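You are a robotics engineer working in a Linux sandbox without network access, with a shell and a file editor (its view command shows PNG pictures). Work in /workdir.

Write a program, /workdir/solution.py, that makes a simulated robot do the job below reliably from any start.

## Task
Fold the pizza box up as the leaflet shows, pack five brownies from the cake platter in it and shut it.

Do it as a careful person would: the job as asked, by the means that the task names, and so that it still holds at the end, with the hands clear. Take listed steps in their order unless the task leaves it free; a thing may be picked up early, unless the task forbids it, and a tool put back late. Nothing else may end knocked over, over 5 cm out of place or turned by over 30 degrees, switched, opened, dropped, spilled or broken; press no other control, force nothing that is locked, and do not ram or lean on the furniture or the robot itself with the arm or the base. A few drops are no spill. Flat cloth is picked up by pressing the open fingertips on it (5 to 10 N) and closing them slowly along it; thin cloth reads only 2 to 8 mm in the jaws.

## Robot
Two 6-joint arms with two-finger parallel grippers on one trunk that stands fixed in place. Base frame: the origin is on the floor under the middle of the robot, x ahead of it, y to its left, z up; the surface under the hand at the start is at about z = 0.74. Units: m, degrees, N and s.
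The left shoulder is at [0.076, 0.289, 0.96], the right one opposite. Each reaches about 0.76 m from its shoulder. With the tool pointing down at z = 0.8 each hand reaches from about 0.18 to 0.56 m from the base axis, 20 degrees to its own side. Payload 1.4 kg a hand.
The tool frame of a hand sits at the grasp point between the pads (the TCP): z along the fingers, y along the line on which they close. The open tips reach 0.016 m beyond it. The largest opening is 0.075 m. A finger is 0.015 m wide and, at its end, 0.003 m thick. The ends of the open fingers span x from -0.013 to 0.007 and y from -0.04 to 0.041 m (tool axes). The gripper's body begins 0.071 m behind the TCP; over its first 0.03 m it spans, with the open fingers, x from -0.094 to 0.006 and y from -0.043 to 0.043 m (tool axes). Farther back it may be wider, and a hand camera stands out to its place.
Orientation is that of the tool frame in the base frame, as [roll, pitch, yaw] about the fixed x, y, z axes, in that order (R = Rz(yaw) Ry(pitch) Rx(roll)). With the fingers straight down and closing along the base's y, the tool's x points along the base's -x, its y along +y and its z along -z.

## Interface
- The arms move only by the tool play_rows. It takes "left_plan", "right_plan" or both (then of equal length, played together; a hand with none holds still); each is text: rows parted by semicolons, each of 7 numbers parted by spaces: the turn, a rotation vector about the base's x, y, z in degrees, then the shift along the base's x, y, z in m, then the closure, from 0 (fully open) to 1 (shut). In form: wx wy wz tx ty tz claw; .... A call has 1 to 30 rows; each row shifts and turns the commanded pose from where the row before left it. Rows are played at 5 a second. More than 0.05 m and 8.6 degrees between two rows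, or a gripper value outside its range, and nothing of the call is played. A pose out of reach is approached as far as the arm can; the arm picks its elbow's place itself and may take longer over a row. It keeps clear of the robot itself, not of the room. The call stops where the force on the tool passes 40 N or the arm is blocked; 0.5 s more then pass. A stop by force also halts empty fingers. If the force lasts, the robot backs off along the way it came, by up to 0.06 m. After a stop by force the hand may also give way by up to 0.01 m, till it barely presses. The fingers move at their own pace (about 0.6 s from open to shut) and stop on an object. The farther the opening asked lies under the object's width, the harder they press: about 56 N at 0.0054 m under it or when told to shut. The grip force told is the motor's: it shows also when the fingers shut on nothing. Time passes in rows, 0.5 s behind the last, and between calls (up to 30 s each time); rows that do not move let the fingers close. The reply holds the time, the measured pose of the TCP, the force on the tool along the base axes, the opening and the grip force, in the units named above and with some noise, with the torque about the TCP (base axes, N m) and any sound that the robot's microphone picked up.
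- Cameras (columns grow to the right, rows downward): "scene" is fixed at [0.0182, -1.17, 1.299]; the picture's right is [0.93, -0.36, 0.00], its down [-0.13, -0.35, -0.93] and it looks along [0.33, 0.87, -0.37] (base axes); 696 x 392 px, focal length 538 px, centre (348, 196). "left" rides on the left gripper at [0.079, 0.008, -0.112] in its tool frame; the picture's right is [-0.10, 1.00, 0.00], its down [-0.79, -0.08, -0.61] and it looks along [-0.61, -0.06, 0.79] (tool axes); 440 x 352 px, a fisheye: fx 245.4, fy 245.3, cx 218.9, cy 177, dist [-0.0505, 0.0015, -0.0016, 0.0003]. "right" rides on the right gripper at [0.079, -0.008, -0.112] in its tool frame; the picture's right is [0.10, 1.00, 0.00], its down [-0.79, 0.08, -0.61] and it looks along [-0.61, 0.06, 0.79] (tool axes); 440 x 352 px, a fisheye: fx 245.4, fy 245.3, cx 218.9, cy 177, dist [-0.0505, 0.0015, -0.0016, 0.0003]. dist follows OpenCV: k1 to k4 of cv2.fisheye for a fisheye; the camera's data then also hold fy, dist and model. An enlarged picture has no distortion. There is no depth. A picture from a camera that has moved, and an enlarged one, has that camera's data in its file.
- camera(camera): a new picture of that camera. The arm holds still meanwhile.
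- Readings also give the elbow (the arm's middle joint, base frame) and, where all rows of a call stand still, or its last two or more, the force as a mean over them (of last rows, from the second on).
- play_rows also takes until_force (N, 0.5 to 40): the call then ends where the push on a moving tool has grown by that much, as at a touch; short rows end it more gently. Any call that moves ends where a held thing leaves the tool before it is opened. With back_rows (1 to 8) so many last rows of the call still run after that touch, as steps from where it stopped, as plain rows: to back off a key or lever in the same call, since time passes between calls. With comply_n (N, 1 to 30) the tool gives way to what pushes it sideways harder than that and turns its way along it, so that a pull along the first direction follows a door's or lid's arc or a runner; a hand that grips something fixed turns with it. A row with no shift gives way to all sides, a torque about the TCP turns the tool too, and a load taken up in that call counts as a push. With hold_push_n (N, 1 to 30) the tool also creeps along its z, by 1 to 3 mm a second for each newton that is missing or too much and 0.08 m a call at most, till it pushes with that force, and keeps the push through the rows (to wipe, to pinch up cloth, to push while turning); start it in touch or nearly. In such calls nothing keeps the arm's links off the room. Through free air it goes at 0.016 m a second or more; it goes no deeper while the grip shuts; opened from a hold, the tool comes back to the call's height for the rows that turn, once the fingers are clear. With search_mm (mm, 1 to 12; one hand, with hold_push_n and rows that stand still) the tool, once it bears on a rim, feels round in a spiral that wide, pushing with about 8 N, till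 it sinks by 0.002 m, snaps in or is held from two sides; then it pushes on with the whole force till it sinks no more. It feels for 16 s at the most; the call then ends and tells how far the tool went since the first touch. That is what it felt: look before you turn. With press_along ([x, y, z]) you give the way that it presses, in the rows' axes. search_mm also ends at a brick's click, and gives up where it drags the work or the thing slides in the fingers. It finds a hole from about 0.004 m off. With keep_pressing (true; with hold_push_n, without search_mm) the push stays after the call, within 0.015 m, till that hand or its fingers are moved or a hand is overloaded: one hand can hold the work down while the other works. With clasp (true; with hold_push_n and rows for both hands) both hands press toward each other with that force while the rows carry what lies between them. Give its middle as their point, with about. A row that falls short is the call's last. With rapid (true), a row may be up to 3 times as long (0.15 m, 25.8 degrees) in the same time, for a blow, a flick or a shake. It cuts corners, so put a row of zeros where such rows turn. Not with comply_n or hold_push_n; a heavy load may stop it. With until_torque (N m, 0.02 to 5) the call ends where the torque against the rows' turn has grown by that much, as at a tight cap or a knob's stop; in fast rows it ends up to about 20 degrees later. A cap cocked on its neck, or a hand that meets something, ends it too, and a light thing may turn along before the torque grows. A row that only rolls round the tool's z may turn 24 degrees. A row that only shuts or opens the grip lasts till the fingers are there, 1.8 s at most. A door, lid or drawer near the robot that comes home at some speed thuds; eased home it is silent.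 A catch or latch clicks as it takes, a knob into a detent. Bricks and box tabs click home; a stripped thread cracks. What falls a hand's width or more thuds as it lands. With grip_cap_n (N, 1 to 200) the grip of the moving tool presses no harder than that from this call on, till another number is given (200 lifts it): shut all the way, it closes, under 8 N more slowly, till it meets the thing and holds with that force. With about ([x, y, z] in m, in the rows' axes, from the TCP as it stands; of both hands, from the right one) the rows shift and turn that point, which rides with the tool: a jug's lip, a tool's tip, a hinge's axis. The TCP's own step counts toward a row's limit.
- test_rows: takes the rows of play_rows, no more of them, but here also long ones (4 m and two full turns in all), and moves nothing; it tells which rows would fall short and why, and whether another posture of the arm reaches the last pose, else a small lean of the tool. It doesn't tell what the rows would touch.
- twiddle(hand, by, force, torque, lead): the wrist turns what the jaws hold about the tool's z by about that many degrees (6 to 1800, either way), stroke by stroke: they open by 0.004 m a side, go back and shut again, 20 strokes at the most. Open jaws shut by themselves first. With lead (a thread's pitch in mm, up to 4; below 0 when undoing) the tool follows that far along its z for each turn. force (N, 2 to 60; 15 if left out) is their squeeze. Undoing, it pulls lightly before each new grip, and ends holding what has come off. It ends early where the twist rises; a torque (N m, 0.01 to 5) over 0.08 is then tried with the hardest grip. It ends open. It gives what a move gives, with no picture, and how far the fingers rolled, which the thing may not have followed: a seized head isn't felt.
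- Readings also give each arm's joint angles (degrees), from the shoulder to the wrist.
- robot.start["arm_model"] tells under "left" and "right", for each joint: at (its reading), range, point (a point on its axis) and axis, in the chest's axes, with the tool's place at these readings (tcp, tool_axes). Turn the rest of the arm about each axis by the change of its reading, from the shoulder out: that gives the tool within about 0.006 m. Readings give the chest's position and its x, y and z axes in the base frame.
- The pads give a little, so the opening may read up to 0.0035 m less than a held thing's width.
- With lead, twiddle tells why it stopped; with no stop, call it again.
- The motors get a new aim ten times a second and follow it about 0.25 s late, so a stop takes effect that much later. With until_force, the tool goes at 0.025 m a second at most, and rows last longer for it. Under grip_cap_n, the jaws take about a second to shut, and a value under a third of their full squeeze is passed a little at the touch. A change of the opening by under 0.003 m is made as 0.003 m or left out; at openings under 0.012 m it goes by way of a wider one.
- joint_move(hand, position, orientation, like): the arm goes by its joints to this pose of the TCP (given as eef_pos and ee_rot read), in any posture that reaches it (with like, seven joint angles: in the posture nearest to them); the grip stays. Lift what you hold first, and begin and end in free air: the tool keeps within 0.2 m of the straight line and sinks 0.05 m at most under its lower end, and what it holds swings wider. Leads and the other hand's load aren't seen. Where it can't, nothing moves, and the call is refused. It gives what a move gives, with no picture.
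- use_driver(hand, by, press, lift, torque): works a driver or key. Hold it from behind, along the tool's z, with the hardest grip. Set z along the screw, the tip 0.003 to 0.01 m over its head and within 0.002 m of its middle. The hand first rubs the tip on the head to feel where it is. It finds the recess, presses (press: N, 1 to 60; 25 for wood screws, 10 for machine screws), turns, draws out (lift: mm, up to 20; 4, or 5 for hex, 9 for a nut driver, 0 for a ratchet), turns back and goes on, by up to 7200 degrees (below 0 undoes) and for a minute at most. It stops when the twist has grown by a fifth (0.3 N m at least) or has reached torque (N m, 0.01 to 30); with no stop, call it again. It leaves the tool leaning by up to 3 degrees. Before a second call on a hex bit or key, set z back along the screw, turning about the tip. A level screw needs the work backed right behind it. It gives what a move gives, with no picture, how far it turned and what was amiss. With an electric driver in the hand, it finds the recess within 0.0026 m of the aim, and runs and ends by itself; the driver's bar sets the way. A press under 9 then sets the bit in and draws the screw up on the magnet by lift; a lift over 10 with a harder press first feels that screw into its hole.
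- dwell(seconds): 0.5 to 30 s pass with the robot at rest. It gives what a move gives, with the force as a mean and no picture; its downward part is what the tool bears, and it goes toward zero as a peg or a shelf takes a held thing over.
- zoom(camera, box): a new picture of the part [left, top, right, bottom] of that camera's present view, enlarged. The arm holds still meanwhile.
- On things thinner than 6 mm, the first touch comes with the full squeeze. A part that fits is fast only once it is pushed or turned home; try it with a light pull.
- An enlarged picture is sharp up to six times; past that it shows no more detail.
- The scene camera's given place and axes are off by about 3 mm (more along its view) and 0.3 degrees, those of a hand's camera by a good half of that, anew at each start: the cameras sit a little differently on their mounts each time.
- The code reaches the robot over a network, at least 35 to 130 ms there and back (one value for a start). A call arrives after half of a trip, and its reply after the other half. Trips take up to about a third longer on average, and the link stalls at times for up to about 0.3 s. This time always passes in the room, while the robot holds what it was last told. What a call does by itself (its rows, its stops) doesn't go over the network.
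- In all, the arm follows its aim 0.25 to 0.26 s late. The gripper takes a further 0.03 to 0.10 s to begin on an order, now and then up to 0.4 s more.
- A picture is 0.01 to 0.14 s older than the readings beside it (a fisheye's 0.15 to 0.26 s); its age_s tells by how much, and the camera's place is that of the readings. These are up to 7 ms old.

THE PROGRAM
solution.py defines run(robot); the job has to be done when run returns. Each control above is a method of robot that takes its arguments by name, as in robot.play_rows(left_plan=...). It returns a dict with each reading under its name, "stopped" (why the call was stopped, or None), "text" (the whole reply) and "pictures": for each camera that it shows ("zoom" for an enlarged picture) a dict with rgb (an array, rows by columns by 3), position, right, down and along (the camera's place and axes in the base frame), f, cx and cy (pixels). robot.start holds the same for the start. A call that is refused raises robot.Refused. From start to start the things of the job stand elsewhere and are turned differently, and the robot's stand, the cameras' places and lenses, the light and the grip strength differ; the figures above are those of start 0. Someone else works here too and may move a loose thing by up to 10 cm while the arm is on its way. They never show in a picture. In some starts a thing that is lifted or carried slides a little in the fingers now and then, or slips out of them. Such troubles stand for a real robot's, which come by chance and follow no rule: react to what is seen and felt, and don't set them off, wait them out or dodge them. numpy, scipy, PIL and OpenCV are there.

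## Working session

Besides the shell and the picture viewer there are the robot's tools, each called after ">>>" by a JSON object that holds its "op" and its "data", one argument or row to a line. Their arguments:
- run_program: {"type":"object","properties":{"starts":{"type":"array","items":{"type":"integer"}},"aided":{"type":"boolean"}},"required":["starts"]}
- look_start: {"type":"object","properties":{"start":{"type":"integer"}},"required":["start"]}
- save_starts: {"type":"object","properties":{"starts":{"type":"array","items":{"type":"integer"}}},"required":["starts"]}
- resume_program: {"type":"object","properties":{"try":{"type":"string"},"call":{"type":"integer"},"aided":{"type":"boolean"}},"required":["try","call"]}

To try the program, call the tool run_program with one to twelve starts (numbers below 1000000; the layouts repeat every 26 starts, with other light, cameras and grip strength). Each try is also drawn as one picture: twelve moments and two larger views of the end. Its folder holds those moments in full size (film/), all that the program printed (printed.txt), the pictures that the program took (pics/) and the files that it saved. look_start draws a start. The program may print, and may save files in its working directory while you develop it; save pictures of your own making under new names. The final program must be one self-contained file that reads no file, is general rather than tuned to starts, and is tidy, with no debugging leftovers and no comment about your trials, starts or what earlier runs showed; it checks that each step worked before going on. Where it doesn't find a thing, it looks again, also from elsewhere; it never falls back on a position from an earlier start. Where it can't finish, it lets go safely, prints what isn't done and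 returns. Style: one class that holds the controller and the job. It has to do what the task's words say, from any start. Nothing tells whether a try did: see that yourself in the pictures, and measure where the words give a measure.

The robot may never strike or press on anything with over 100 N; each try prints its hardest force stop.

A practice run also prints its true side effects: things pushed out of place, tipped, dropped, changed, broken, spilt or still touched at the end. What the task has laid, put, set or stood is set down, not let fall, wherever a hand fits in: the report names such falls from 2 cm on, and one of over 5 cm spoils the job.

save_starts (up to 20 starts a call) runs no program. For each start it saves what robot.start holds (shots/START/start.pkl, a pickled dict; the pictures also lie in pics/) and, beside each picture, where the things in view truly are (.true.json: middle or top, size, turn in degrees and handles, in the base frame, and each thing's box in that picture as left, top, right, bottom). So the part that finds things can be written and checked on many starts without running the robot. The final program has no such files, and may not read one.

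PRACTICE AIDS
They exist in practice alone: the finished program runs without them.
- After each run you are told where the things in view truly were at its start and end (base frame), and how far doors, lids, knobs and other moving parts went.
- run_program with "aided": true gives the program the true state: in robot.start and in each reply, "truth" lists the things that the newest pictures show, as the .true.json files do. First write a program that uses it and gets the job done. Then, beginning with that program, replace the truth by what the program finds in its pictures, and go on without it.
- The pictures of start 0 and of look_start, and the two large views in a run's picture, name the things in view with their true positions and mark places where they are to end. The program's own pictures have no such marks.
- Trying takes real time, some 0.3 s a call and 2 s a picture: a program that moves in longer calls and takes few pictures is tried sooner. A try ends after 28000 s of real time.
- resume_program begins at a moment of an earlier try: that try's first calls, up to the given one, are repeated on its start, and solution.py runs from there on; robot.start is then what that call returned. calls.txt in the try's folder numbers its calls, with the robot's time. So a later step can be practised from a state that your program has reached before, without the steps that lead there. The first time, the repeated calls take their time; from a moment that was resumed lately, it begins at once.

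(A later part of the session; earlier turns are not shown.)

View /workdir/runs/089_start29/film.png

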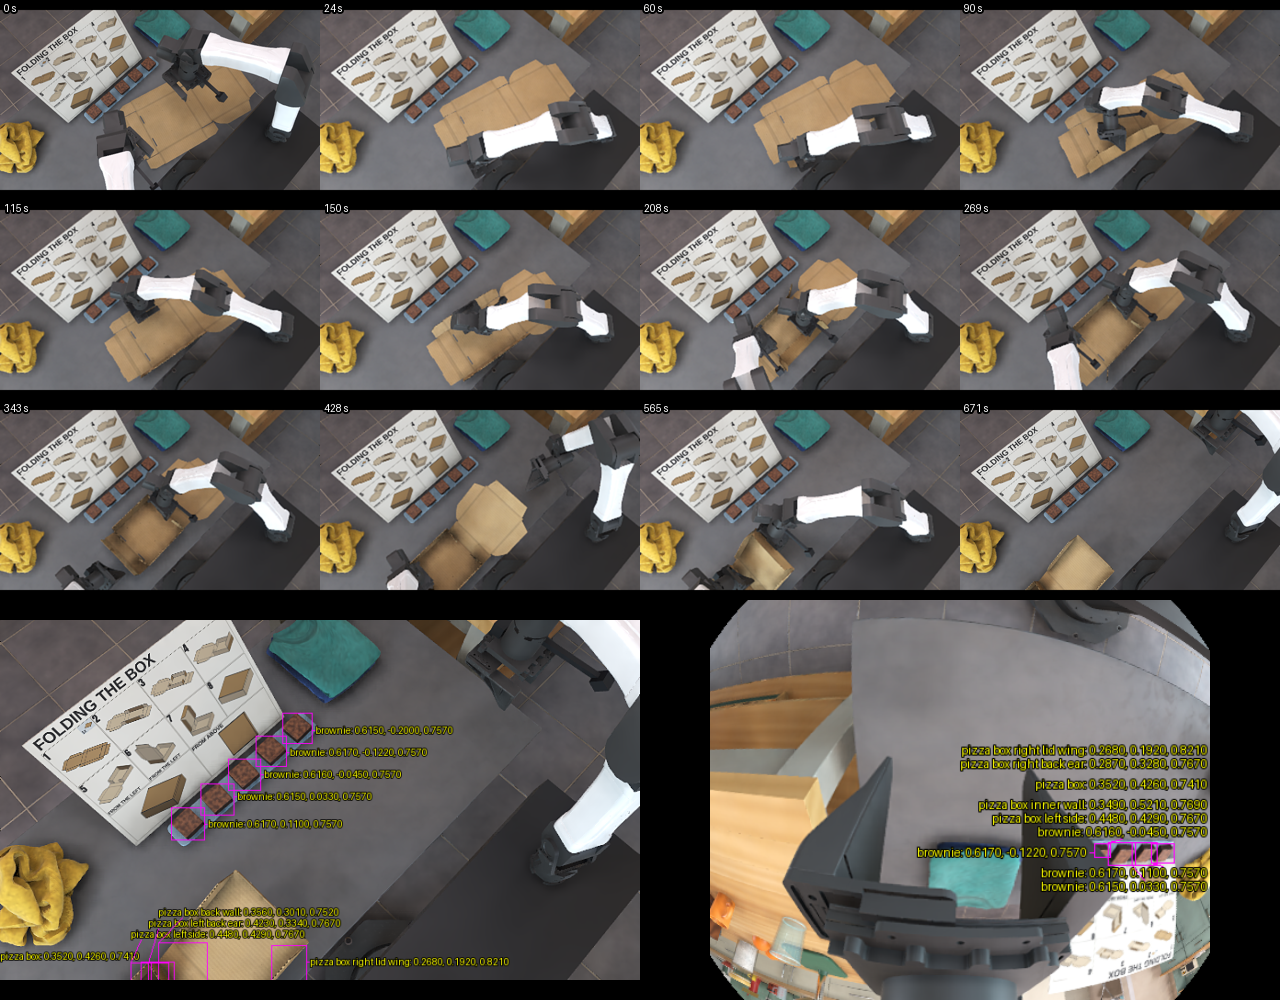

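```bash
cd /workdir; cat src/g_lid.py; cat /tmp/x2.py
```

```text
    # ------------------------------------------------------------ the back wall and the lid

    # For a panel as the blank lies flat: a point of its crease, the jaws astride of it, the corner of the jaws
    # that is nearest to the crease, and how far from the crease that corner grips.
    ASTRIDE = {
        'far wing': (vec(0.092, -0.308, 0), turn(Z, 24) @ attitude(roll=90), vec(0.007, 0, 0.016), 0.025),
        'near wing': (vec(-0.092, -0.308, 0), turn(Z, -24) @ turn(Y, 180) @ attitude(roll=90), vec(0.007, 0, 0.016), 0.025),
        'flap': (vec(0, -0.3457, 0), turn(Z, -25) @ attitude(roll=90), vec(0.002, 0, 0.016), 0.014),
    }

    WALL_GRIP = 28                                         # a harder grip would squeeze the wall's tabs out of their slots

    def jaw_way(self, hinge, raised, twist, width, off=0.0, up=0.0, bent=None, pull=0):
        """The jaws are astride of a panel of the lid, which is twisted so far; off and up take them away from it."""
        crease, tool, lead, reach = self.ASTRIDE[hinge]
        rotation, shift = self.posed('lid', {'back wall': raised, 'lid': self.angle('lid') if bent is None else bent})
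        swing = turn(cross(PANELS[hinge].outward, Z), twist)
        return self.way(rotation @ (crease + reach * swing @ PANELS[hinge].outward + up * Z) + shift, rotation @ swing @ tool,
                        width, lead + off * Z, -pull * rotation[:, 1], lead)

    def wall_grip(self, height=17, width=0.0, press=0):
        """The left hand's jaws are astride of the front wall, their tips so many mm up; it may hold the box down."""
        return self.way(vec(-16, 98, height) / 1000, attitude(), width, force=-press * Z, at=TIP - 0.06 * Y * (press > 5))

    def twist_phases(self, hinge, raised, bend):
        """Waypoints to grip a panel of the raised lid, to twist it over and back to where it rests, and to let go."""
        rest, settled = self.angle('back wall'), 0.6 * bend - 6
        first = 28 * (hinge == 'near wing')
        return [[self.jaw_way(hinge, rest, first, OPEN, 0.085, 0.04), self.jaw_way(hinge, rest, first, OPEN, 0.08)],
                [self.jaw_way(hinge, rest, first, 0.065)], [self.jaw_way(hinge, rest, first, 0)],
                [self.jaw_way(hinge, rest + (raised - rest) * min(2 * share, 1), first + share * (bend - first), 0)
                 for share in np.linspace(0, 1, 11)],
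                [self.jaw_way(hinge, raised + share * (rest - raised), bend + share * (settled - bend), 0) for share in (0.25, 0.5, 0.75, 1)],
                [self.jaw_way(hinge, rest, settled, 0.025, off) for off in (0, 0.04, 0.08)]]

    def take_box(self, height=17, opening=0.045):
        """Grip the front wall with the left hand."""
        for _ in range(3):
            self.glide('left', self.wall_grip(100, opening))
            self.look('left')
            if self.settle({'left': [self.wall_grip(65, opening)]}, 0.003):
                self.move({'left': [self.wall_grip(height, opening)]}, step=0.02)
                self.move({'left': [self.wall_grip(height)]}, still=4, grip_cap_n=self.WALL_GRIP)
                self.holding = self.holds_wall()
                if self.holding:
                    return
                self.leave_box(height, opening)
        raise GiveUp('the front wall cannot be gripped')

    def leave_box(self, height=17, opening=0.04):
        self.bracing.clear()
        self.holding = False
        self.settle({'left': [self.wall_grip(height), self.wall_grip(height, opening), self.wall_grip(75, opening)]}, 0.03, step=0.02, grip_cap_n=200)
        self.disturb(0.002, 0.5)

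    def hold_still(self, press, height=17):
        """Have the left hand, which grips the front wall, bear down on the table."""
        self.move({'left': [self.wall_grip(height), self.wall_grip(height, press=press)]}, step=0.012)
        self.bracing.add('left')

    def present(self, x, y, yaw, tilt):
        """Take the box that the left hand grips to a place, and stand it there, tipped on its front edge."""
        for _ in range(3):
            self.bracing.clear()
            self.state[TILT] = np.radians(max(tilt, 7))
            ways = [lifted(self.wall_grip(), 0.008)]
            self.state[BOX] = x, y, np.radians(yaw)
            self.settle({'left': ways + [lifted(self.wall_grip(), 0.008)]}, 0.004, step=0.025)
            self.reset(TILT, np.radians(tilt), np.radians(2 * (tilt > 0)))
            self.hold_still(3 if tilt else 14)
            self.disturb(0.006, 2)
            if self.holds_wall():
                return
            self.reset(TILT, 0, 0)
            self.leave_box()
            self.disturb(0.02, 6)
            self.take_box()
        raise GiveUp('the box slips out of the hand')

    def stand_back(self, x, y, height, tool=None):
        """Take the right hand in a straight line to a place that is clear of the lid."""
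        self.settle({'right': [Way(vec(x, y, TABLE + height), self.aim['right'].tool if tool is None else tool, OPEN, np.zeros(6))]},
                    0.03, step=0.05)

    def peer(self, way):
        self.settle({'right': self.over_the_box('right', way) if self.angle('back wall') < 10 else [way]}, 0.01, step=0.05)
        self.observe('right', self.snap('right'))

    def twist(self, hinge, raised, bend):
        """Grip a panel of the lid and bend it over."""
        for _ in range(3):
            self.peer(self.twist_phases(hinge, raised, bend)[0][0])
            near, around, grip, twist, back, away = self.twist_phases(hinge, raised, bend)
            self.settle({'right': near[1:] + around}, 0.004)
            self.move({'right': grip}, still=2, grip_cap_n=200)
            if self.layers('right') != 1:
                self.move({'right': around + near[1:]}, step=0.02)
                self.expect('back wall', self.angle('back wall'), 7)
                continue
            self.move({'right': twist}, step=0.02, still=SET)
            held = self.layers('right') > 0
            self.move({'right': back + away}, step=0.02)
            self.expect(hinge, *((0.6 * bend - 6, 6) if held else (35, 20)))
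            self.expect('back wall', self.angle('back wall'), 5)
            self.expect('lid', self.angle('lid'), 3)
            if held:
                return
        raise GiveUp('the %s cannot be gripped' % hinge)

    def lid_way(self, across, pitch, raised, bent, along, lean, off=0.0, push=0.0):
        """The shut fingers touch the lid's outer face, so far along it from its hinge."""
        rotation, shift = self.posed('lid', {'back wall': raised, 'lid': bent})
        spot, yaw = vec(across, -0.1525 - along, -CARD / 2 - 0.002 - off), np.interp(lean, (40, 70), (0, -20))
        return self.way(rotation @ spot + shift, turn(X, self.state[TILT] * 180 / np.pi) @ turn(Y, -pitch) @ attitude(yaw, roll=lean), 0,
                        force=push * (rotation[:, 2] + 0.5 * rotation[:, 1] * (bent < 60)))

    RISE = ((45, 0, 0.165, 72), (62, 3, 0.16, 70), (80, 8, 0.15, 68), (92, 17, 0.14, 64))     # as lid_way takes them

    def raise_back_wall(self, x):
        """Tip the box, put a finger under its lid, let the box down again and push the lid upright."""
        at = partial(self.lid_way, -0.02, 0)
        for _ in range(3):
            self.glide('right', Way(vec(0.36, -0.33, TABLE + 0.26), attitude(-35, roll=72), 0, np.zeros(6)), 0.03)
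            self.present(x, 0.16, 0, 32)
            raised = max(self.angle('back wall') - 4, -4)
            self.settle({'right': [at(raised, -2, along, 72, 0.035) for along in (0.275, 0.2)]}, 0.006, step=0.04)
            plans = {hand: [] for hand in HANDS}
            for tilt in np.linspace(32, 0, 6):
                self.reset(TILT, np.radians(tilt), 0)
                plans['left'].append(self.wall_grip(press=3))
                plans['right'].append(at(max(38 - 1.2 * tilt, raised), 0, 0.185, 72))
            self.move(plans, step=0.015)
            self.hold_still(14)
            self.move({'right': [at(*step, push=1) for step in self.RISE]}, step=0.02, still=2)
            self.settle({'right': [at(*step) for step in self.RISE[::-1]] + [at(24, 0, along, 72, 0.02) for along in (0.18, 0.27)]},
                        0.03, step=0.03)
            self.stand_back(0.33, -0.25, 0.32, attitude(-25, roll=50))
            self.disturb(0.006, 2)
            self.expect('lid', -1, 2)
            self.expect('back wall', 24, 10)
            self.observe('right', self.snap('right'))
            if self.angle('back wall') > 14:
                return
        raise GiveUp('the back wall does not stay up')

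    def fold_lid(self):
        """With the box in the left hand, crease the back wall, the wings and the flap."""
        x = np.clip(0.355, self.table_edge + 0.04, self.platter_edge - 0.14)
        self.take_box()
        self.raise_back_wall(x)
        self.present(x, 0.3, -22, 14)
        self.twist('far wing', 28, 168)
        self.stand_back(x - 0.065, -0.08, 0.31)
        self.present(x, 0.25, -10, 13)
        self.twist('near wing', 30, 168)
        self.stand_back(0.33, -0.24, 0.32, attitude(-25, roll=60))
        self.present(x, 0.14, 8, 6)
        self.twist('flap', 20, 123)
        self.stand_back(0.36, -0.33, 0.26, attitude(-25, roll=70))
        self.present(max(0.302, self.platter_edge - 0.274), 0.12, 0, 0)
        self.leave_box()
        self.expect('back wall', 24, 7)
        self.expect('lid', -3, 7)
        self.press_wall()
def shut_exp(j):
    x = np.clip(0.355, j.table_edge + 0.04, j.platter_edge - 0.14)
    j.present(x, 0.14, 8, 6)
    j.twist('flap', 20, 123)
    j.stand_back(0.36, -0.33, 0.26, attitude(-25, roll=70))
    j.present(max(0.302, j.platter_edge - 0.274), 0.12, 0, 0)
    j.leave_box()
    j.expect('back wall', 24, 7); j.expect('lid', -3, 7)
    j.mark('ready')
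    j.shut()
    j.robot.dwell(seconds=20); j.snap('left'); j.mark('after')
def grip_exp(j):
    j.go(1)
    hand = 'right'; j.park('left')
    B = sorted(j.loose, key=lambda b: b[1])
    M = {41: [('all', 1.5), ('all', 2.5), ('all', 3.5), ('step', 200)], 43: [('step', 200), ('step', 3), ('one', 200), ('all', 2)],
         44: [('all', 1), ('one', 2), ('all', 3), ('step', 200)]}[START]
    for b, (kind, cap) in zip(B, M):
        spot, grip = vec(b[0], b[1], TABLE + PLATTER), (0, 38, 0.009)
        j.glide(hand, j.pick_ways(*grip, spot)[0], 0.01)
        spot = j.spot_brownie(hand, spot, 0.05)[0]
        j.settle({hand: j.pick_ways(*grip, spot)[1:2]}, 0.004)
        spot = j.spot_brownie(hand, spot, 0.04)[0]
        _, close, around, up = j.pick_ways(*grip, spot)
        j.settle({hand: [close]}, 0.003)
        j.move({hand: [around]}, step=0.015, still=1)
        o = []
        def rows(ws, **k):
            t = j.robot.t
            r = j.robot.play_rows(right_plan=';'.join('0 0 0 0 0 0 %.4f' % (1 - w / 75) for w in ws), **k)
            o.append('%.1f/%.1f%s(%.0fs)' % (1e3 * r['right_grip_width'], r['right_gripper_force'], 'S' * bool(r['stopped']), j.robot.t - t))
        for rep in range(3):
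            if kind == 'all': rows([0] * 3, grip_cap_n=cap); rows([0] * 3)
            if kind == 'one': rows([43] * 3, grip_cap_n=cap); rows([43] * 3)
            if kind == 'step':
                for w in (53, 49.5, 46, 42.5): rows([w] * 2, grip_cap_n=cap)
            o.append('|'); rows([62] * 2, grip_cap_n=200); o.pop()
        j.say('GRIP', kind, cap, ' '.join(o))
        j.aim[hand] = j.aim[hand]._replace(width=0.062)
        j.move({hand: [lifted(around, 0.075)]})
def run(robot):
    if START == 29: main(robot, shut_exp, '087', retire=True)
    elif START in (41, 43, 44): main(robot, grip_exp)
    else: main(robot, lambda j: j.go(2))
```

```bash
cd /workdir; cat src/h_pack.py; cat src/c_move.py
```

```text
    # ------------------------------------------------------------ packing the brownies

    # Two columns of slots: X, the Y where a brownie comes down, and the Y that it is then moved up to.
    SLOTS = [(x, *ys) for ys in ((-0.045, -0.059), (0.012, -0.009), (0.055, 0.041)) for x in (0.04, -0.04)]
    SNUG = 0.0418                                          # the opening that holds a brownie with about 4 N

    def easiest(self, choices, clear=True, least=-np.inf):
        """The choice whose waypoints are best within reach and clear of the box, or None if none scores the least."""
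        rim, best = self.obstacles(), (least, None)
        for choice in sorted(choices, key=lambda choice: choice.cost):
            if 12 - choice.cost > best[0]:
                ways = stack(choice.phases())
                margin = min(self.margin(choice.hand, ways).min(), self.leeway(ways, rim).min() if clear else np.inf)
                best = max(best, (min(margin, 12, 3 * margin) - choice.cost, choice), key=lambda entry: entry[0])
        return best[1]

    @staticmethod
    def astride(spot, heading, pitch, short, width, up=0.0):
        """The jaws are astride of a brownie that stands on spot, their tips so far short of its middle."""
        tool = attitude(heading, pitch)
        tip = spot + (up + 0.001 + 0.007 * sin(pitch)) * Z - short * turn(Z, heading)[:, 0]
        return Way(tip - tool @ TIP, tool, width, np.zeros(6))

    def pick_ways(self, heading, pitch, short, spot):
        """Waypoints to look at a brownie from higher up and from close by, to stand astride of it and to lift it."""
        at = partial(self.astride, spot, heading, pitch, short)
        return [self.astride(spot, heading, pitch, short + 0.06 * sin(pitch) ** 2, 0.07, 0.11), at(0.07, 0.04), at(0.07), at(self.SNUG, 0.028)]

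    def place_ways(self, heading, pitch, short, slot):
        """Waypoints to bring a brownie over a slot, down, up to its neighbour, to let go and to come away."""
        origin, axes = self.box_frame()
        down, home = (origin + axes @ vec(slot[0], y, CARD) for y in slot[1:])
        return [self.astride(spot, heading + np.degrees(self.state[BOX][2]), pitch, short, width, up) for spot, width, up in (
            (down, 0.047, 0.07), (down, 0.047, 0.005), (home, 0.047, 0.004), (home, 0.047, 0.001), (home, 0.062, 0.001), (home, 0.062, 0.08))]

    def spot_brownie(self, hand, near, reach):
        """Look for the brownie that is nearest to a spot: its spot and yaw, and how its spot shifts with its height."""
        picture = self.snap(hand)
        found = self.find_brownies(hand, picture, near[2] - TABLE, near[:2], vec(reach, reach))
        found = found[(found[:, 3] > 0.6) & (self.is_inside(found) == self.is_inside(near[None]))]
        if not len(found):
            return None
        x, y, yaw, _ = found[np.linalg.norm(found[:, :2] - near[:2], axis=1).argmin()]
        ray = self.eye(hand, picture, self.state)[0] - vec(x, y, near[2] + BROWNIE[2])
        return vec(x, y, near[2]), yaw, ray / ray[2]

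    def pick(self, spot, yaw):
        """Lift the brownie that is near a spot. Tells which hand holds it and how, or None."""
        for _ in range(3):
            turns = (0,) if spot[0] > self.platter_edge else (0, 90, -90)
            choice = self.easiest([
                Choice(0.12 * pitch + 0.4 * abs(skew) + 500 * short + 0.01 * abs(quarter), hand,
                       partial(self.pick_ways, yaw + quarter + skew, pitch, short, spot))
                for hand, quarter, skew, pitch, short in product(HANDS, turns, (0, 7, -7, 14, -14), range(8, 57, 6), (0, 0.009))], least=-30)
            if not choice:
                return None
            hand, grip = choice.hand, choice.phases.args[:3]
            self.park(OTHER[hand])
            self.glide(hand, choice.phases()[0], 0.01)
            first = self.spot_brownie(hand, spot, 0.12)
            if not first:
                return None
            planned, (spot, yaw, slope) = vec(*spot[:2], yaw / 400), first
            if np.abs(planned - [*spot[:2], yaw / 400]).max() > 0.03:
                continue
            self.settle({hand: self.pick_ways(*grip, spot)[1:2]}, 0.004)
            second = self.spot_brownie(hand, spot, 0.04)
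            if not second:
                continue
            parallax = second[2] - slope                   # the two views differ if the hand's height is not as reckoned
            rise = np.clip(parallax @ (spot - second[0]) / (parallax @ parallax + 0.1), -0.008, 0.008)
            if np.linalg.norm(spot - second[0] - rise * parallax) > 0.014:
                continue
            spot = second[0] + second[2] * [rise, rise, np.clip(rise, -0.004, 0.002)]
            _, close, around, up = self.pick_ways(*grip, spot)
            self.settle({hand: [close]}, 0.003)
            self.move({hand: [around]}, step=0.015, still=1)
            self.move({hand: [around._replace(width=self.SNUG)]}, step=0.1, still=4, grip_cap_n=4.5)
            if self.holds(hand):
                self.move({hand: [up]}, step=0.02)
                if self.holds(hand):
                    return hand, *grip[1:]
                self.move({hand: [around._replace(width=self.SNUG, tcp=around.tcp + 0.012 * Z)]}, step=0.02)
            self.move({hand: [self.aim[hand]._replace(width=around.width), lifted(around, 0.075)]})
        return None

    def holds(self, hand):
        return self.reading[hand + '_gripper_force'] > 1.2 and self.width(hand) > 0.03

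    def carry(self, hand, way):
        """Take the brownie that a hand holds to a waypoint over the box. It stays low till it is beside the box."""
        start, (origin, axes) = self.aim[hand], self.box_frame()
        tip, swing = (way.tcp + way.tool @ TIP - origin) @ axes, rotvec_of(way.tool @ start.tool.T)
        ways = [start]
        if self.in_box(hand, TIP)[0][0] > 0.15:
            ways = [self.way(vec(0.155, tip[1], 0.04), axes.T @ spin(share * swing) @ start.tool, self.SNUG) for share in (1, 0.75, 0.5, 0.25, 0)]
            ways = [stop for stop in ways if self.margin(hand, stop) > 3 and self.leeway(stop, self.obstacles()) > 8][:1] or [start]
            self.move({hand: ways})
        if self.holds(hand):
            self.move({hand: [lifted(ways[0], max(way.tcp[2] - ways[0].tcp[2], 0))]}, step=0.025)
            self.settle({hand: [way]}, 0.005)

    def place(self, hand, picked, short, slot):
        """Set the brownie that a hand holds, picked at some pitch, down in a slot."""
        choice = self.easiest([Choice(0.2 * abs(pitch - picked) + 0.1 * pitch, hand, partial(self.place_ways, heading, pitch, short, slot))
                               for heading, pitch in product((90, -90), range(0, 46, 5))])
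        *ways, released, away = choice.phases()
        above, down, *home = (way._replace(width=self.SNUG) for way in ways)
        self.carry(hand, above)
        if self.holds(hand):
            self.move({hand: [down]}, step=0.02, still=1)
            self.move({hand: home}, step=0.01, still=1)
            self.move({hand: [released]}, step=0.1, still=2)
            self.move({hand: [away]})
        self.disturb(0.002, 0.5)

    def on_floor(self, brownies):
        """Where brownies (rows that begin with x, y) are in the box frame."""
        origin, axes = self.box_frame()
        return (brownies[:, :2] - origin[:2]) @ axes[:2, :2]

    def is_inside(self, brownies):
        return np.abs(self.on_floor(brownies)).max(1) < 0.09

    def is_packed(self, brownies):
        """Which brownies lie in one of the box's columns, clear of where the lid's wings and flap go."""
        across, along = self.on_floor(brownies).T
        return (np.abs(np.abs(across) - 0.04) < 0.02) & (np.abs(along + 0.01) < 0.067)

    def look_in(self, hand):
        """The brownies that are seen in the box."""
        choice = self.easiest([Choice(0.1 * pitch + 2 * np.linalg.norm(rotvec_of(attitude(heading) @ self.aim[hand].tool.T)), hand,
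                                      lambda tool=attitude(heading, pitch): [self.way(NONE, tool, OPEN, 0.21 * Z)])
                               for heading, pitch in product((90, 45, 0, -45, -90), (0, 10, 20, 30))])
        self.glide(hand, choice.phases()[0])
        found = self.find_brownies(hand, self.look(hand), CARD, self.state[BOX][:2], vec(0.11, 0.11))
        return found[self.is_inside(found)]

    def note_brownies(self, hand, picture):
        """Add the brownies that a picture shows outside the box to those that are known."""
        for brownie in self.find_brownies(hand, picture, PLATTER, vec(0.48, 0), vec(0.3, 0.42)):
            if brownie[3] > 0.6 and not self.is_inside(brownie[None])[0]:
                self.loose = [known for known in self.loose if np.linalg.norm(known[:2] - brownie[:2]) > 0.042] + [brownie]

    def seek_brownies(self):
        """Look over the platter and the table with both hands."""
        self.loose = []
        for hand in HANDS:
            self.park(OTHER[hand])
            for x, pitch in ((min(self.platter_edge - 0.17, 0.48), 35), (0.33, 0)):
                self.overhead(hand, x, 0.1, 0.24, -10, pitch)
                self.note_brownies(hand, self.snap(hand))

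    def pack(self):
        """Bring brownies into the box till five are seen in it."""
        inside, self.loose = np.zeros((0, 4)), []
        for _ in range(12):
            taken = self.on_floor(inside[self.is_packed(inside)])
            free = [slot for slot in self.SLOTS if np.all(np.any(np.abs(taken - slot[:2]) > (0.062, 0.046), 1))]
            astray = inside[~self.is_packed(inside)]
            if not self.loose and not len(astray):
                self.seek_brownies()
            self.loose.sort(key=lambda brownie: -brownie[1])
            if not free or not (self.loose or len(astray)):
                break
            x, y, yaw, _ = astray[0] if len(astray) else self.loose.pop()
            held = self.pick(vec(x, y, TABLE + (PLATTER if x > self.platter_edge else 0.002)), yaw)
            if held:
                self.place(*held, free[0])
            inside = self.look_in(held[0] if held else 'left' if y > 0 else 'right')
            if len(inside) >= 5 and self.is_packed(inside).all():
                return
        if len(inside) < 5:
            raise GiveUp('only %d brownies are in the box' % len(inside))

    def snap(self, hand):
        """A picture from a hand's camera, without its colour cast: the gripper's body, at the bottom, is grey."""
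        picture = self.robot.camera(camera=hand)['pictures'][hand]
        grey = picture['rgb'][300:, 170:280].mean((0, 1))
        gain = self.gain.setdefault(hand, grey.mean() / grey)
        return {**picture, 'rgb': np.clip(picture['rgb'] * gain, 0, 255).astype(np.uint8)}

    def balance(self, hand, picture):
        """Set the colours of a hand's camera so that the flat blank has the usual colour of card."""
        view = self.from_above(hand, picture, CARD, self.state[BOX][:2] - (0.09, 0.25), (36, 70), 0.005)
        _, warmth, light = colour_planes(view)
        card = view[(warmth > 0.17) & (light > 2 * DARK)]
        if len(card) > 300:
            self.gain[hand] *= CARD_COLOUR / np.median(card, 0)

    def overhead(self, hand, x, y, height, yaw, pitch):
        """Take a hand to a view of the table; y and yaw are given as for the left hand."""
        self.glide(hand, Way(vec(x, y * SIDE[hand], TABLE + height), attitude(yaw * SIDE[hand], pitch), OPEN, np.zeros(6)))

    def look(self, hand):
        """Find the box from where the hand is, or else from farther off."""
        for view in (None, (0.28, 0.1, 0.22, 0, -6), (0.3, 0.25, 0.23, -40, -3), (0.3, 0, 0.2, -20, 0), (0.4, 0.2, 0.2, -70, 0)):
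            if view:
                self.let_go()
                self.overhead(hand, *view)
            picture = self.snap(hand)
            if self.observe(hand, picture):
                return picture
        raise GiveUp('the box is not to be seen')

    # ------------------------------------------------------------ what the arms can reach

    def way(self, point, tool, width, tip=TIP, force=NONE, at=None):
        """A waypoint, given in the box frame: the tool's point tip is there, and pushes with force (or at does)."""
        origin, axes = self.box_frame()
        tool = axes @ tool
        arm, force = np.broadcast_arrays(tool @ (tip if at is None else at), force @ axes.T)
        return Way(origin + point @ axes.T - tool @ tip, tool, width, np.concatenate([force, cross(arm, force)], -1))

    def carried(self, way, place):
        """The waypoint as it would be if the box stood at this place (x, y, yaw)."""
        swing = spin((place[..., 2:] - self.state[BOX][2]) * Z)
        return Way(place * [1, 1, 0] + TABLE * Z + apply(swing, way.tcp - self.box_frame()[0]), swing @ way.tool, way.width,
                   np.concatenate([apply(swing, way.wrench[..., :3]), apply(swing, way.wrench[..., 3:])], -1))

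    def motor_angles(self, hand, way):
        """The joints' readings at a waypoint, how far the command must lie beyond them, and the reach to spare."""
        errors = self.state[ARM[hand]]
        q, spare = inverse(self.root[hand] + errors[12:15], way.tcp, way.tool)
        jacobian, weight = forward(self.root[hand], q)[2:4]
        give = apply(undo(jacobian), way.wrench) / STIFFNESS
        strain = np.linalg.norm(apply(jacobian[..., :3, :], give), axis=-1)
        give = give * (MOST_STRAIN / np.maximum(strain, MOST_STRAIN))[..., None]
        return q - errors[:6] - errors[6:12] * weight + FLEX * give, give, np.minimum(spare - 0.004, 0.4 * (0.125 - strain))

    def margin(self, hand, way):
        """How far a waypoint is within the arm's limits, in degrees of its joints or in mm."""
        q, give, spare = self.motor_angles(hand, way)
        tcp, tool, *_, forearm = forward(self.root[hand], q + give)
        hull = tcp[..., None, :] + HULL @ undo(tool)
        ledge = (outside(hull, *LEDGE) - LEDGE_GAP - 0.012 * (np.abs(hull[..., 1]) > 0.22)).min(-1)
        ledge = np.minimum(ledge, outside(hull - self.root[hand], *COLUMN).min(-1) - LEDGE_GAP)
        for points, gap in ((hull, 0.046), (forearm, 0.09)):
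            ledge = np.minimum(ledge, np.linalg.norm(points[..., :2] - POLE, axis=-1).min(-1) - gap)
        joints = [np.minimum(a - JOINT_RANGE[:, 0], JOINT_RANGE[:, 1] - a).min(-1) for a in (q, q + give)]
        elbow = np.minimum(q, q + give)[..., 2] - ELBOW_BEND - np.radians(8)
        return np.minimum(1000 * np.minimum(spare, ledge - self.shy[hand]), np.degrees(np.min([elbow, *joints], 0)))

    def leeway(self, way, points):
        """The gap in mm between a hand at a waypoint and points that are given in the box frame."""
        origin, axes = self.box_frame()
        local = (origin + np.r_[points, [-Z]] @ axes.T - way.tcp[..., None, :]) @ way.tool
        body = np.minimum(outside(local, vec(-0.044, 0, -0.13), vec(0.05, 0.06, 0.07)),
                          outside(local, vec(0.05, 0, -0.125), vec(0.05, 0.02, 0.025)))
        local[..., 1] = np.abs(np.abs(local[..., 1]) - np.asarray(way.width)[..., None] / 2)
        normals, distances = finger_faces(0)
        return 1000 * np.minimum((local @ normals.T - distances).max(-1), body).min(-1)

    # ------------------------------------------------------------ moving the arms

    def rebase(self, hand, width, stopped=False):
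        """Take the arm's present pose as the start of its next move. After a stop the robot does so, too."""
        q = inverse(self.root[hand], *self.read_pose(hand))[0]
        lag = 0 * q if stopped else inverse(self.root[hand], *self.command[hand])[0] - q
        self.lag[hand] = np.clip(lag, -2.5 * FRICTION_LAG, 2.5 * FRICTION_LAG)
        self.joints[hand], self.command[hand] = q, forward(self.root[hand], q + self.lag[hand])[:2]
        self.aim[hand] = Way(*self.true_pose(hand), width, np.zeros(6))

    def row_count(self, hand, way, step, by_joints):
        ends = sum(self.motor_angles(hand, stack([self.aim[hand], way]))[:2])
        tcp, tool = forward(self.root[hand], ends)[:2]
        swing = np.abs(ends[1] - ends[0]).max() / 0.23 if by_joints else np.linalg.norm(rotvec_of(tool[1] @ tool[0].T)) / 0.115
        return int(max(np.linalg.norm(tcp[1] - tcp[0]) / step, abs(way.width - self.aim[hand].width) / step, swing)) + 1

    def row(self, hand, way, share, by_joints):
        """The row that goes on to this share of the leg to a waypoint. It allows for the joints' give and friction."""
        start = self.aim[hand]
        tcp, width, wrench = (start[k] + share * (way[k] - start[k]) for k in (0, 2, 3))
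        if by_joints:
            first, last = sum(self.motor_angles(hand, stack([start, way]))[:2])
            q, give = first + (last - first) * (1 - np.cos(np.pi * share) + 2 * share) / 4, 0
        else:
            tool = spin(share * rotvec_of(way.tool @ start.tool.T)) @ start.tool
            q, give, _ = self.motor_angles(hand, Way(tcp, tool, width, wrench))
        lag, change = self.lag[hand], q - self.joints[hand]
        most = np.maximum(FRICTION_LAG, np.abs(lag) - 0.2 * np.abs(change))
        self.lag[hand] = np.clip(lag + 6 * change, -np.where(lag < 0, most, FRICTION_LAG), np.where(lag > 0, most, FRICTION_LAG))
        (from_tcp, from_tool), (tcp, tool) = self.command[hand], forward(self.root[hand], q + give + self.lag[hand])[:2]
        self.joints[hand], self.command[hand] = q, (tcp, tool)
        return np.r_[np.degrees(rotvec_of(tool @ from_tool.T)), tcp - from_tcp, np.clip(1 - width / OPEN, 0, 1)]

    def move(self, plans, step=0.035, still=0, by_joints=False, **options):
        """Play each hand's waypoints, in step with the other's. Tells whether they were played to their end."""
        rows, legs = [], []
        last = max(map(len, plans.values())) - 1
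        for leg in range(last + 1):
            ends = {hand: ways[min(leg, len(ways) - 1)] for hand, ways in plans.items()}
            count = max(self.row_count(hand, end, step, by_joints) for hand, end in ends.items())
            easing = [count - 0.25] * bool(still and leg == last)
            for share in np.r_[1:count, easing, count] / count:
                row = np.array([self.row(hand, end, share, by_joints) for hand, end in ends.items()])
                size = max(np.linalg.norm(row[:, :3], axis=1).max() / 8.5, np.linalg.norm(row[:, 3:6], axis=1).max() / 0.049)
                parts = int(size / (3 if by_joints else 1)) + 1
                rows += [row / ([parts] * 6 + [1])] * parts
                legs += [leg] * parts
            self.aim.update(ends)
        rows = np.array(rows + [rows[-1] * ([0] * 6 + [1])] * still)
        if still:                                          # the fingers answer sooner than the arm
            rows[1:, :, 6] = rows[:-1, :, 6].copy()
        for first in range(0, len(rows), 30):
            texts = {hand + '_plan': ';'.join(' '.join('%.5f' % value for value in row) for row in rows[first:first + 30, number])
                     for number, hand in enumerate(plans)}
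            self.reading = self.robot.play_rows(**texts, **options, **({'rapid': True} if by_joints else {}))
            self.clicks += self.reading['text'].count('click')
            stopped, short = self.reading['stopped'], re.search(r'out of reach[^(]*\(row (\d+)', self.reading['text'])
            if stopped:
                self.recover(plans)
                slipped = re.search(r'row (\d+).*held thing left', stopped)
                leg = legs[min(first + int(slipped.group(1)), len(legs)) - 1] if slipped else None
                return bool(slipped) and self.move({hand: ways[min(leg, len(ways) - 1):] for hand, ways in plans.items()},
                                                   step, still, by_joints, **options)
            if short:
                for number, hand in enumerate(plans):
                    self.take_back(hand, rows[first + int(short.group(1)) - 1:, number])
                return False
        return True

    def take_back(self, hand, rows):
        """Strike from the record of a hand's command the rows that were not played: all but a part of the first."""
        told = re.search(hand + r' hand out of reach(.*?)short by ([\d.]+) m and ([\d.]+) deg', self.reading['text'])
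        lacking = np.hypot(float(told.group(2)), 0.002 * float(told.group(3))) if told else 0
        rows[0] *= lacking / max(np.linalg.norm(rows[0, :6] * np.repeat([0.002, 1], 3)), lacking, 1e-6)
        self.shy[hand] = min(self.shy[hand] + 0.001 * bool(told and 'meet the robot' in told.group(1)), 0.006)
        (tcp, tool), held = self.command[hand], self.aim[hand]
        for row in rows[::-1]:
            tcp, tool = tcp - row[3:6], spin(-np.radians(row[:3])) @ tool
        self.rebase(hand, held.width)
        self.command[hand], self.aim[hand] = (tcp, tool), self.aim[hand]._replace(wrench=held.wrench)

    def recover(self, moved):
        """After a stop, go on from where the arms are, and press on the box again."""
        for hand in HANDS:
            held = self.aim[hand]
            self.rebase(hand, held.width, stopped=True)
            if hand in self.bracing and hand not in moved:
                self.move({hand: [held._replace(tcp=self.aim[hand].tcp)]})

    def miss(self, hand, way):
        return np.linalg.norm(self.aim[hand].tcp - way.tcp)

    def settle(self, plans, tolerance=0.002, **options):
        """Move through free air, and correct the last pose till it is met. Tells whether it nearly is."""
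        for _ in range(3):
            if self.move(plans, still=1, **options):
                for hand, ways in plans.items():
                    self.rebase(hand, ways[-1].width)
            miss = max(self.miss(hand, ways[-1]) for hand, ways in plans.items())
            if miss < tolerance:
                break
            plans, options = {hand: ways[-1:] for hand, ways in plans.items()}, {}
        return miss < max(tolerance, 0.005)

    def glide(self, hand, way, tolerance=0.02):
        """Travel to a waypoint in free air, over the top of the box. The other hand is parked first, if it is idle."""
        if OTHER[hand] not in self.bracing and not (self.holding and hand == 'right'):
            self.park(OTHER[hand])
        return self.settle({hand: self.over_the_box(hand, way)}, tolerance, step=0.06, by_joints=True)

    def over_the_box(self, hand, way):
        height = TABLE + max(0.045 + self.rim()[:, 2].max(), 0.075)
        return [lifted(end, max(height - end.tcp[2], 0)) for end in (self.aim[hand], way) if end.tcp[2] < height - 0.01] + [way]

    def park(self, hand):
        spot = Way(vec(0.3, 0.45 * SIDE[hand], TABLE + 0.24), attitude(), OPEN, np.zeros(6))
        if np.linalg.norm(self.aim[hand].tcp - spot.tcp) > 0.03:
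            self.settle({hand: self.over_the_box(hand, spot)}, 0.03, step=0.06, by_joints=True)
```

```bash
cd /workdir; cat src/b_see.py; grep -n "def inspect" -A28 src/e_two.py; grep -n "def overhead" -A16 src/*.py
```

```text
class GiveUp(Exception):
    """The job cannot be carried on."""


Way = namedtuple('Way', 'tcp tool width wrench')                # a waypoint: true pose, opening, push on the world
# One way to do a step: phases() gives lists of waypoints, and braced tells that the other hand holds the box down.
Choice = namedtuple('Choice', 'cost hand phases braced', defaults=[False])


def stack(ways):
    return Way(*map(np.array, zip(*ways)))


def lifted(way, height):
    """The same pose, so much higher and touching nothing."""
    return way._replace(tcp=way.tcp + height * Z, wrench=0 * way.wrench)


class PizzaBoxJob:
    """Estimates where the box and the hands truly are, moves the soft arms, and does the job."""

    def __init__(self, robot):
        self.robot, self.reading = robot, robot.start
        self.root = {hand: vec(0.06, y, 0) + robot.start['chest position'] for hand, y in zip(HANDS, (0.3, -0.3))}
        self.state = np.zeros(TILT + 1)
        self.state[BOX] = 0.4, 0, 0
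        self.spread = np.diag(np.r_[ARM_SPREAD, ARM_SPREAD, 0.2, 0.2, 0.5, [0.003] * len(HINGES), WOBBLE_SPREAD, 0] ** 2)
        self.sighted, self.loose, self.clicks, self.holding = set(), [], 0, False
        self.table_edge = self.platter_edge = None
        self.lag, self.shy = {hand: np.zeros(6) for hand in HANDS}, dict.fromkeys(HANDS, 0.003)
        self.aim, self.command, self.joints, self.gain, self.bracing = {}, {}, {}, {}, set()
        for hand in HANDS:
            self.rebase(hand, self.width(hand), stopped=True)

    # ------------------------------------------------------------ where things are

    def width(self, hand):
        return self.reading[hand + '_grip_width']

    def read_pose(self, hand):
        return (np.array(self.reading[hand + '_eef_pos']),
                Rotation.from_euler('xyz', self.reading[hand + '_ee_rot'], degrees=True).as_matrix())

    def true_pose(self, hand, state=None, loaded=False):
        """The TCP's pose in the base frame, with the arm's errors taken out of the reading."""
        errors = (self.state if state is None else state)[ARM[hand]]
        q = inverse(self.root[hand], *self.read_pose(hand))[0]
        jacobian, weight = forward(self.root[hand], q)[2:4]
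        q = q + errors[:6] + errors[6:12] * weight
        if loaded:
            q = q + FLEX * jacobian.T @ np.r_[self.reading[hand + '_contact_force'], self.reading[hand + '_ft_torque']] / STIFFNESS
        return forward(self.root[hand] + errors[12:15], q)[:2]

    def box_frame(self, state=None):
        x, y, yaw, tilt = (self.state if state is None else state)[np.r_[BOX, TILT]]
        level = spin(yaw * Z)
        axes = level @ spin(-tilt * X)
        return vec(x, y, TABLE) + (level - axes) @ (0.103 * Y), axes

    def in_box(self, hand, tip):
        """Where a point of the tool is in the box frame, and the tool's orientation there."""
        tcp, tool = self.true_pose(hand, loaded=True)
        origin, axes = self.box_frame()
        return (tcp + tool @ tip - origin) @ axes, axes.T @ tool

    def angle(self, hinge):
        return np.degrees(self.state[FOLDS][HINGES.index(hinge)])

    def doubt(self, hinge):
        index = FOLDS.start + HINGES.index(hinge)
        return np.degrees(np.sqrt(self.spread[index, index]))

    def reset(self, index, value, spread):
        """Put a fresh guess in the place of a part of the state."""
        index = np.atleast_1d(np.arange(len(self.state))[index])
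        self.state[index] = value
        self.spread[index, :] = self.spread[:, index] = 0
        self.spread[index, index] = np.square(spread)

    def expect(self, hinge, degrees, spread):
        self.reset(FOLDS.start + HINGES.index(hinge), np.radians(degrees), np.radians(spread))

    def disturb(self, shift=0.006, degrees=2):
        """The box has been touched and may have slid by about so much."""
        self.spread[BOX, BOX] += np.diag(vec(shift, shift, np.radians(degrees)) ** 2)
        self.spread[FOLDS, FOLDS] += np.diag(np.radians(1.5 * (self.state[FOLDS] > 0.1)) ** 2)

    def mount(self, hand, picture, state):
        """The camera's place and axes in the tool frame."""
        tcp, tool = self.read_pose(hand)
        errors = state[ARM[hand]]
        axes = tool.T @ np.stack([picture['right'], picture['down'], picture['along']], 1)
        return (picture['position'] - tcp) @ tool + errors[15:18], spin(errors[18:21]) @ axes

    def eye(self, hand, picture, state):
        """The camera's place and axes in the base frame."""
        tcp, tool = self.true_pose(hand, state, loaded=np.any(self.aim[hand].wrench))
        place, axes = self.mount(hand, picture, state)
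        return tcp + tool @ place + state[WOBBLE][:3], spin(state[WOBBLE][3:]) @ tool @ axes

    def eye_in_box(self, hand, picture, state):
        place, axes = self.eye(hand, picture, state)
        origin, box = self.box_frame(state)
        return (place - origin) @ box, box.T @ axes

    def slopes(self, function, state, hand):
        """Derivatives of a function of the state, by the entries that bear on this hand's camera."""
        value = function(state)
        result = np.zeros((len(value), len(state)))
        for index in np.r_[ARM[hand], BOX, WOBBLE, TILT]:
            nudged = state.copy()
            nudged[index] += 1e-5
            result[:, index] = (function(nudged) - value) / 1e-5
        return result

    def solve(self, state, slopes, misses, weights):
        """One step of the iterated Kalman filter: the state and spread that explain the misses at state."""
        information = slopes.T @ (slopes * weights[:, None])
        spread = np.linalg.solve(np.eye(len(state)) + self.spread @ information, self.spread)
        step = spread @ (slopes.T @ (weights * (misses + slopes @ (state - self.state))))
        return self.state + step, (spread + spread.T) / 2

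    def learn_fingertips(self, hand, picture):
        """Calibrate the camera's mount on the two fingertips, if both are seen against the card."""
        tips = np.array([[0.0058, side * (self.width(hand) / 2 + 0.002), 0.0148] for side in (-1, 1)])

        def pixels(state):
            place, axes = self.mount(hand, picture, state)
            return project(picture, (tips - place) @ axes).ravel()

        planes = colour_planes(picture['rgb'])
        found = [find_fingertip(planes, pixel) for pixel in pixels(self.state).reshape(2, 2)]
        if all(pixel is not None for pixel in found):
            misses = np.ravel(found) - pixels(self.state)
            if np.abs(misses).max() < 11:
                self.state, self.spread = self.solve(self.state, self.slopes(pixels, self.state, hand), misses,
                                                     1 / vec(2, 1, 2, 1) ** 2)

    def fit(self, hand, picture, state, reaches):
        """Fit the box's outline to a picture, from a first guess: state, spread, share and count of matches."""
        planes = colour_planes(picture['rgb'])
        spread = self.spread
        for reach in reaches:
            place, axes = self.eye_in_box(hand, picture, state)
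            shape = fold_blank(state[FOLDS])
            panel, point, aside, along, bare = outline_from(shape, place)
            panel, point, aside, along = panel[bare], point[bare], aside[bare], along[bare]
            pixel = project(picture, (point - place) @ axes)
            gradient = np.stack([project(picture, (point + 1e-5 * e - place) @ axes) - pixel for e in np.eye(3)], -1) / 1e-5
            normal = np.einsum('nij,nj->ni', gradient, along)[:, ::-1] * [-1, 1]
            normal *= (np.sign(np.einsum('ni,nij,nj->n', normal, gradient, aside)) / np.linalg.norm(normal, axis=1))[:, None]
            offset, found, clear = find_edges(planes, pixel, normal, reach)
            if found.sum() < 12:
                return state, spread, 0, 0
            pull = np.einsum('ni,nij->nj', normal, gradient)[found]
            panel, point, offset = panel[found], point[found], offset[found]

            def pose(trial):
                moved, turned = self.eye_in_box(hand, picture, trial)
                return np.r_[moved, rotvec_of(turned @ axes.T)]

            slopes = -np.c_[pull, cross(point - place, pull)] @ self.slopes(pose, state, hand)
            for number, hinge in enumerate(HINGES):
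                rotation, shift = shape[0][number + 1], shape[1][number + 1]
                swing = cross(rotation @ cross(PANELS[hinge].outward, Z), point - rotation @ PANELS[hinge].hinge - shift)
                slopes[:, FOLDS.start + number] = (pull * swing).sum(1) * MOVED_BY[panel, number]
            better = state
            for _ in range(3):
                left = offset - slopes @ (better - state)
                weights = 1 / (1 + (left / (reach / 4)) ** 2) / max(1.2, reach / 2) ** 2
                better, spread = self.solve(state, slopes, offset, weights)
            state = better
        matches = np.sum(np.abs(left) < 1.5)
        return state, spread, matches / max(np.sum(clear | found), 1), matches

    def from_above(self, hand, picture, height, corner, size, pitch):
        """The picture as laid on a level plane: rows run along the base's x and columns along its y."""
        place, axes = self.eye(hand, picture, self.state)
        rows, columns = np.indices(size)
        points = np.stack([corner[0] + rows * pitch, corner[1] + columns * pitch, np.full(size, TABLE + height)], -1)
        pixels = project(picture, (points - place) @ axes).astype(np.float32)
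        return cv2.remap(picture['rgb'], pixels[..., 0], pixels[..., 1], cv2.INTER_LINEAR)

    def search(self, hand, picture):
        """Guesses of the state, with the box wherever on the table its shape matches the picture best."""
        pitch, corner, half = 0.005, vec(-0.3, -0.85), 90
        _, warmth, light = colour_planes(self.from_above(hand, picture, CARD, corner, (280, 340), pitch))
        evidence = np.where(warmth > 0.13, 1, np.where(light > DARK, -1, 0)).astype(np.float32)
        eye = self.eye_in_box(hand, picture, self.state)[0]
        grid = np.stack([*(np.indices((2 * half + 1,) * 2) - half) * pitch, np.zeros((2 * half + 1,) * 2)], -1)
        shadow = np.isfinite(cast(fold_blank(self.state[FOLDS]), eye, grid.reshape(-1, 3) - eye))
        shadow = shadow.reshape(grid.shape[:2]).astype(np.float32)
        template = 2 * shadow - cv2.dilate(shadow, np.ones((9, 9)))
        guesses = []
        for yaw in range(-60, 61, 4):
            turned = cv2.warpAffine(template, cv2.getRotationMatrix2D((half, half), yaw, 1), template.shape)
            _, score, _, (column, row) = cv2.minMaxLoc(cv2.matchTemplate(evidence, turned, cv2.TM_CCORR))
            guesses.append((score, *(corner + (vec(row, column) + half) * pitch), np.radians(yaw)))
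        return max(guesses)[1:]

    def scan(self, hand, picture, state, hinge):
        """Try all the angles that a hinge may have: the one whose silhouette and edges agree best with the picture,
        and how sure that is."""
        _, warmth, light = colour_planes(picture['rgb'])
        contrast = cv2.morphologyEx(np.log(light + 20), cv2.MORPH_GRADIENT, np.ones((4, 4)))
        edginess = (np.minimum(contrast / 0.25, 1) - 0.45) * (cv2.erode(warmth, np.ones((7, 7))) > 0.1)
        place, axes = self.eye_in_box(hand, picture, state)
        number, steps = HINGES.index(hinge), np.linspace(-3, 3, 61)
        angles = np.clip(self.angle(hinge) + self.doubt(hinge) * steps, -40 * ('ear' in hinge), 178)
        shapes = [fold_blank(np.where(np.arange(len(HINGES)) == number, angle, state[FOLDS])) for angle in np.radians(angles)]
        moved = MOVED_BY[RIM_PANEL, number]
        owner = RIM_PANEL[moved]
        edges, insets = ([apply(turns[owner], points[moved]) + shifts[owner] - place for turns, shifts in shapes]
                         for points in (RIM_POINT, RIM_POINT - 0.002 * RIM_OUT))
        rays = np.concatenate(insets)[::3]
        pixels = project(picture, rays @ axes)
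        evidence = np.where(sample(warmth, pixels) > 0.13, 1, np.where(sample(light, pixels) > DARK, -1, 0))
        scores = vec(*(evidence @ np.isfinite(cast(shape, place, rays)) / 2
                       + 2 * sample(edginess, project(picture, edge @ axes)) @ (cast(shape, place, edge) > 0.96)
                       for shape, edge in zip(shapes, edges))) - steps ** 2
        best = angles[scores.argmax()]
        return best, np.sqrt(np.average((angles - best) ** 2, weights=np.exp((scores - scores.max()) / 2)) + 9)

    def without_gripper(self, hand, picture):
        """The picture with the hand's own fingers and body blacked out."""
        rgb, (place, axes) = picture['rgb'].copy(), self.mount(hand, picture, self.state)
        for side in (-1, 1):
            corners = (FINGER + self.width(hand) / 2 * Y) * [1, side, 1]
            edges = np.linspace(corners[:, None], corners, 9).reshape(-1, 3)
            cv2.fillConvexPoly(rgb, cv2.convexHull(project(picture, (edges - place) @ axes).astype(np.int32)), 0)
        rgb[250:, 90:375] = 0
        return {**picture, 'rgb': rgb}

    def observe(self, hand, picture):
        """Update the estimate from a picture. Tells whether the box was found in it."""
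        picture = self.without_gripper(hand, picture)
        self.reset(WOBBLE, 0, WOBBLE_SPREAD)
        kept = self.state, self.spread
        for anew in (True,) if hand not in self.sighted else (False, True):
            self.state, self.spread, state = (part.copy() for part in (*kept, kept[0]))
            if anew:
                state[BOX] = self.search(hand, picture)
                if hand in self.sighted or not self.sighted or np.linalg.norm((state - self.state)[BOX] * [1, 1, 0.3]) > 0.06:
                    self.reset(BOX, state[BOX], vec(0.03, 0.03, 0.1))
            state = self.fit(hand, picture, state, (28, 20, 12, 7) if anew else (14, 8, 5))[0]
            for hinge in HINGES:
                if self.doubt(hinge) > 5:
                    self.expect(hinge, *self.scan(hand, picture, state, hinge))
                    state[FOLDS][HINGES.index(hinge)] = np.radians(self.angle(hinge))
            state, spread, share, matches = self.fit(hand, picture, state, (7, 4, 3, 3))
            self.match = share, matches, anew
            if share > (0.6 if anew else 0.5) and matches > (50 if anew else 25):
                self.state, self.spread = state, spread
                self.sighted.add(hand)
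                return True
        self.state, self.spread = kept
        return False

    def find_brownies(self, hand, picture, height, near, reach):
        """The brownies that lie so high over the table, within reach (x, y) of a place: x, y, yaw and certainty."""
        pitch, corner = 0.002, near - reach - BROWNIE[0]
        view = self.from_above(hand, picture, height + BROWNIE[2], corner, tuple((2 * (near - corner) / pitch).astype(int)), pitch)
        return find_squares(find_cake(view), round(BROWNIE[0] / pitch)) * [pitch, pitch, 1, 1] + [*corner, 0, 0]
241:    def inspect(self, guesses):
242-        """Look at the whole box from above, and measure the hinges that have a guess (angle, spread) anew."""
243-        self.let_go()
244-        self.glide('left', self.way(vec(0, 0.13, 0.15), attitude(-80), OPEN))
245-        for hinge, guess in guesses.items():
246-            self.expect(hinge, *guess)
247-        self.look('left')
248-        for hinge in guesses:
249-            if self.doubt(hinge) > 5:
250-                self.expect(hinge, self.angle(hinge), 4.5)
src/c_move.py:17:    def overhead(self, hand, x, y, height, yaw, pitch):
src/c_move.py-18-        """Take a hand to a view of the table; y and yaw are given as for the left hand."""
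src/c_move.py-19-        self.glide(hand, Way(vec(x, y * SIDE[hand], TABLE + height), attitude(yaw * SIDE[hand], pitch), OPEN, np.zeros(6)))
src/c_move.py-20-
src/c_move.py-21-    def look(self, hand):
src/c_move.py-22-        """Find the box from where the hand is, or else from farther off."""
src/c_move.py-23-        for view in (None, (0.28, 0.1, 0.22, 0, -6), (0.3, 0.25, 0.23, -40, -3), (0.3, 0, 0.2, -20, 0), (0.4, 0.2, 0.2, -70, 0)):
src/c_move.py-24-            if view:
src/c_move.py-25-                self.let_go()
src/c_move.py-26-                self.overhead(hand, *view)
src/c_move.py-27-            picture = self.snap(hand)
src/c_move.py-28-            if self.observe(hand, picture):
src/c_move.py-29-                return picture
src/c_move.py-30-        raise GiveUp('the box is not to be seen')
src/c_move.py-31-
src/c_move.py-32-    # ------------------------------------------------------------ what the arms can reach
src/c_move.py-33-
```

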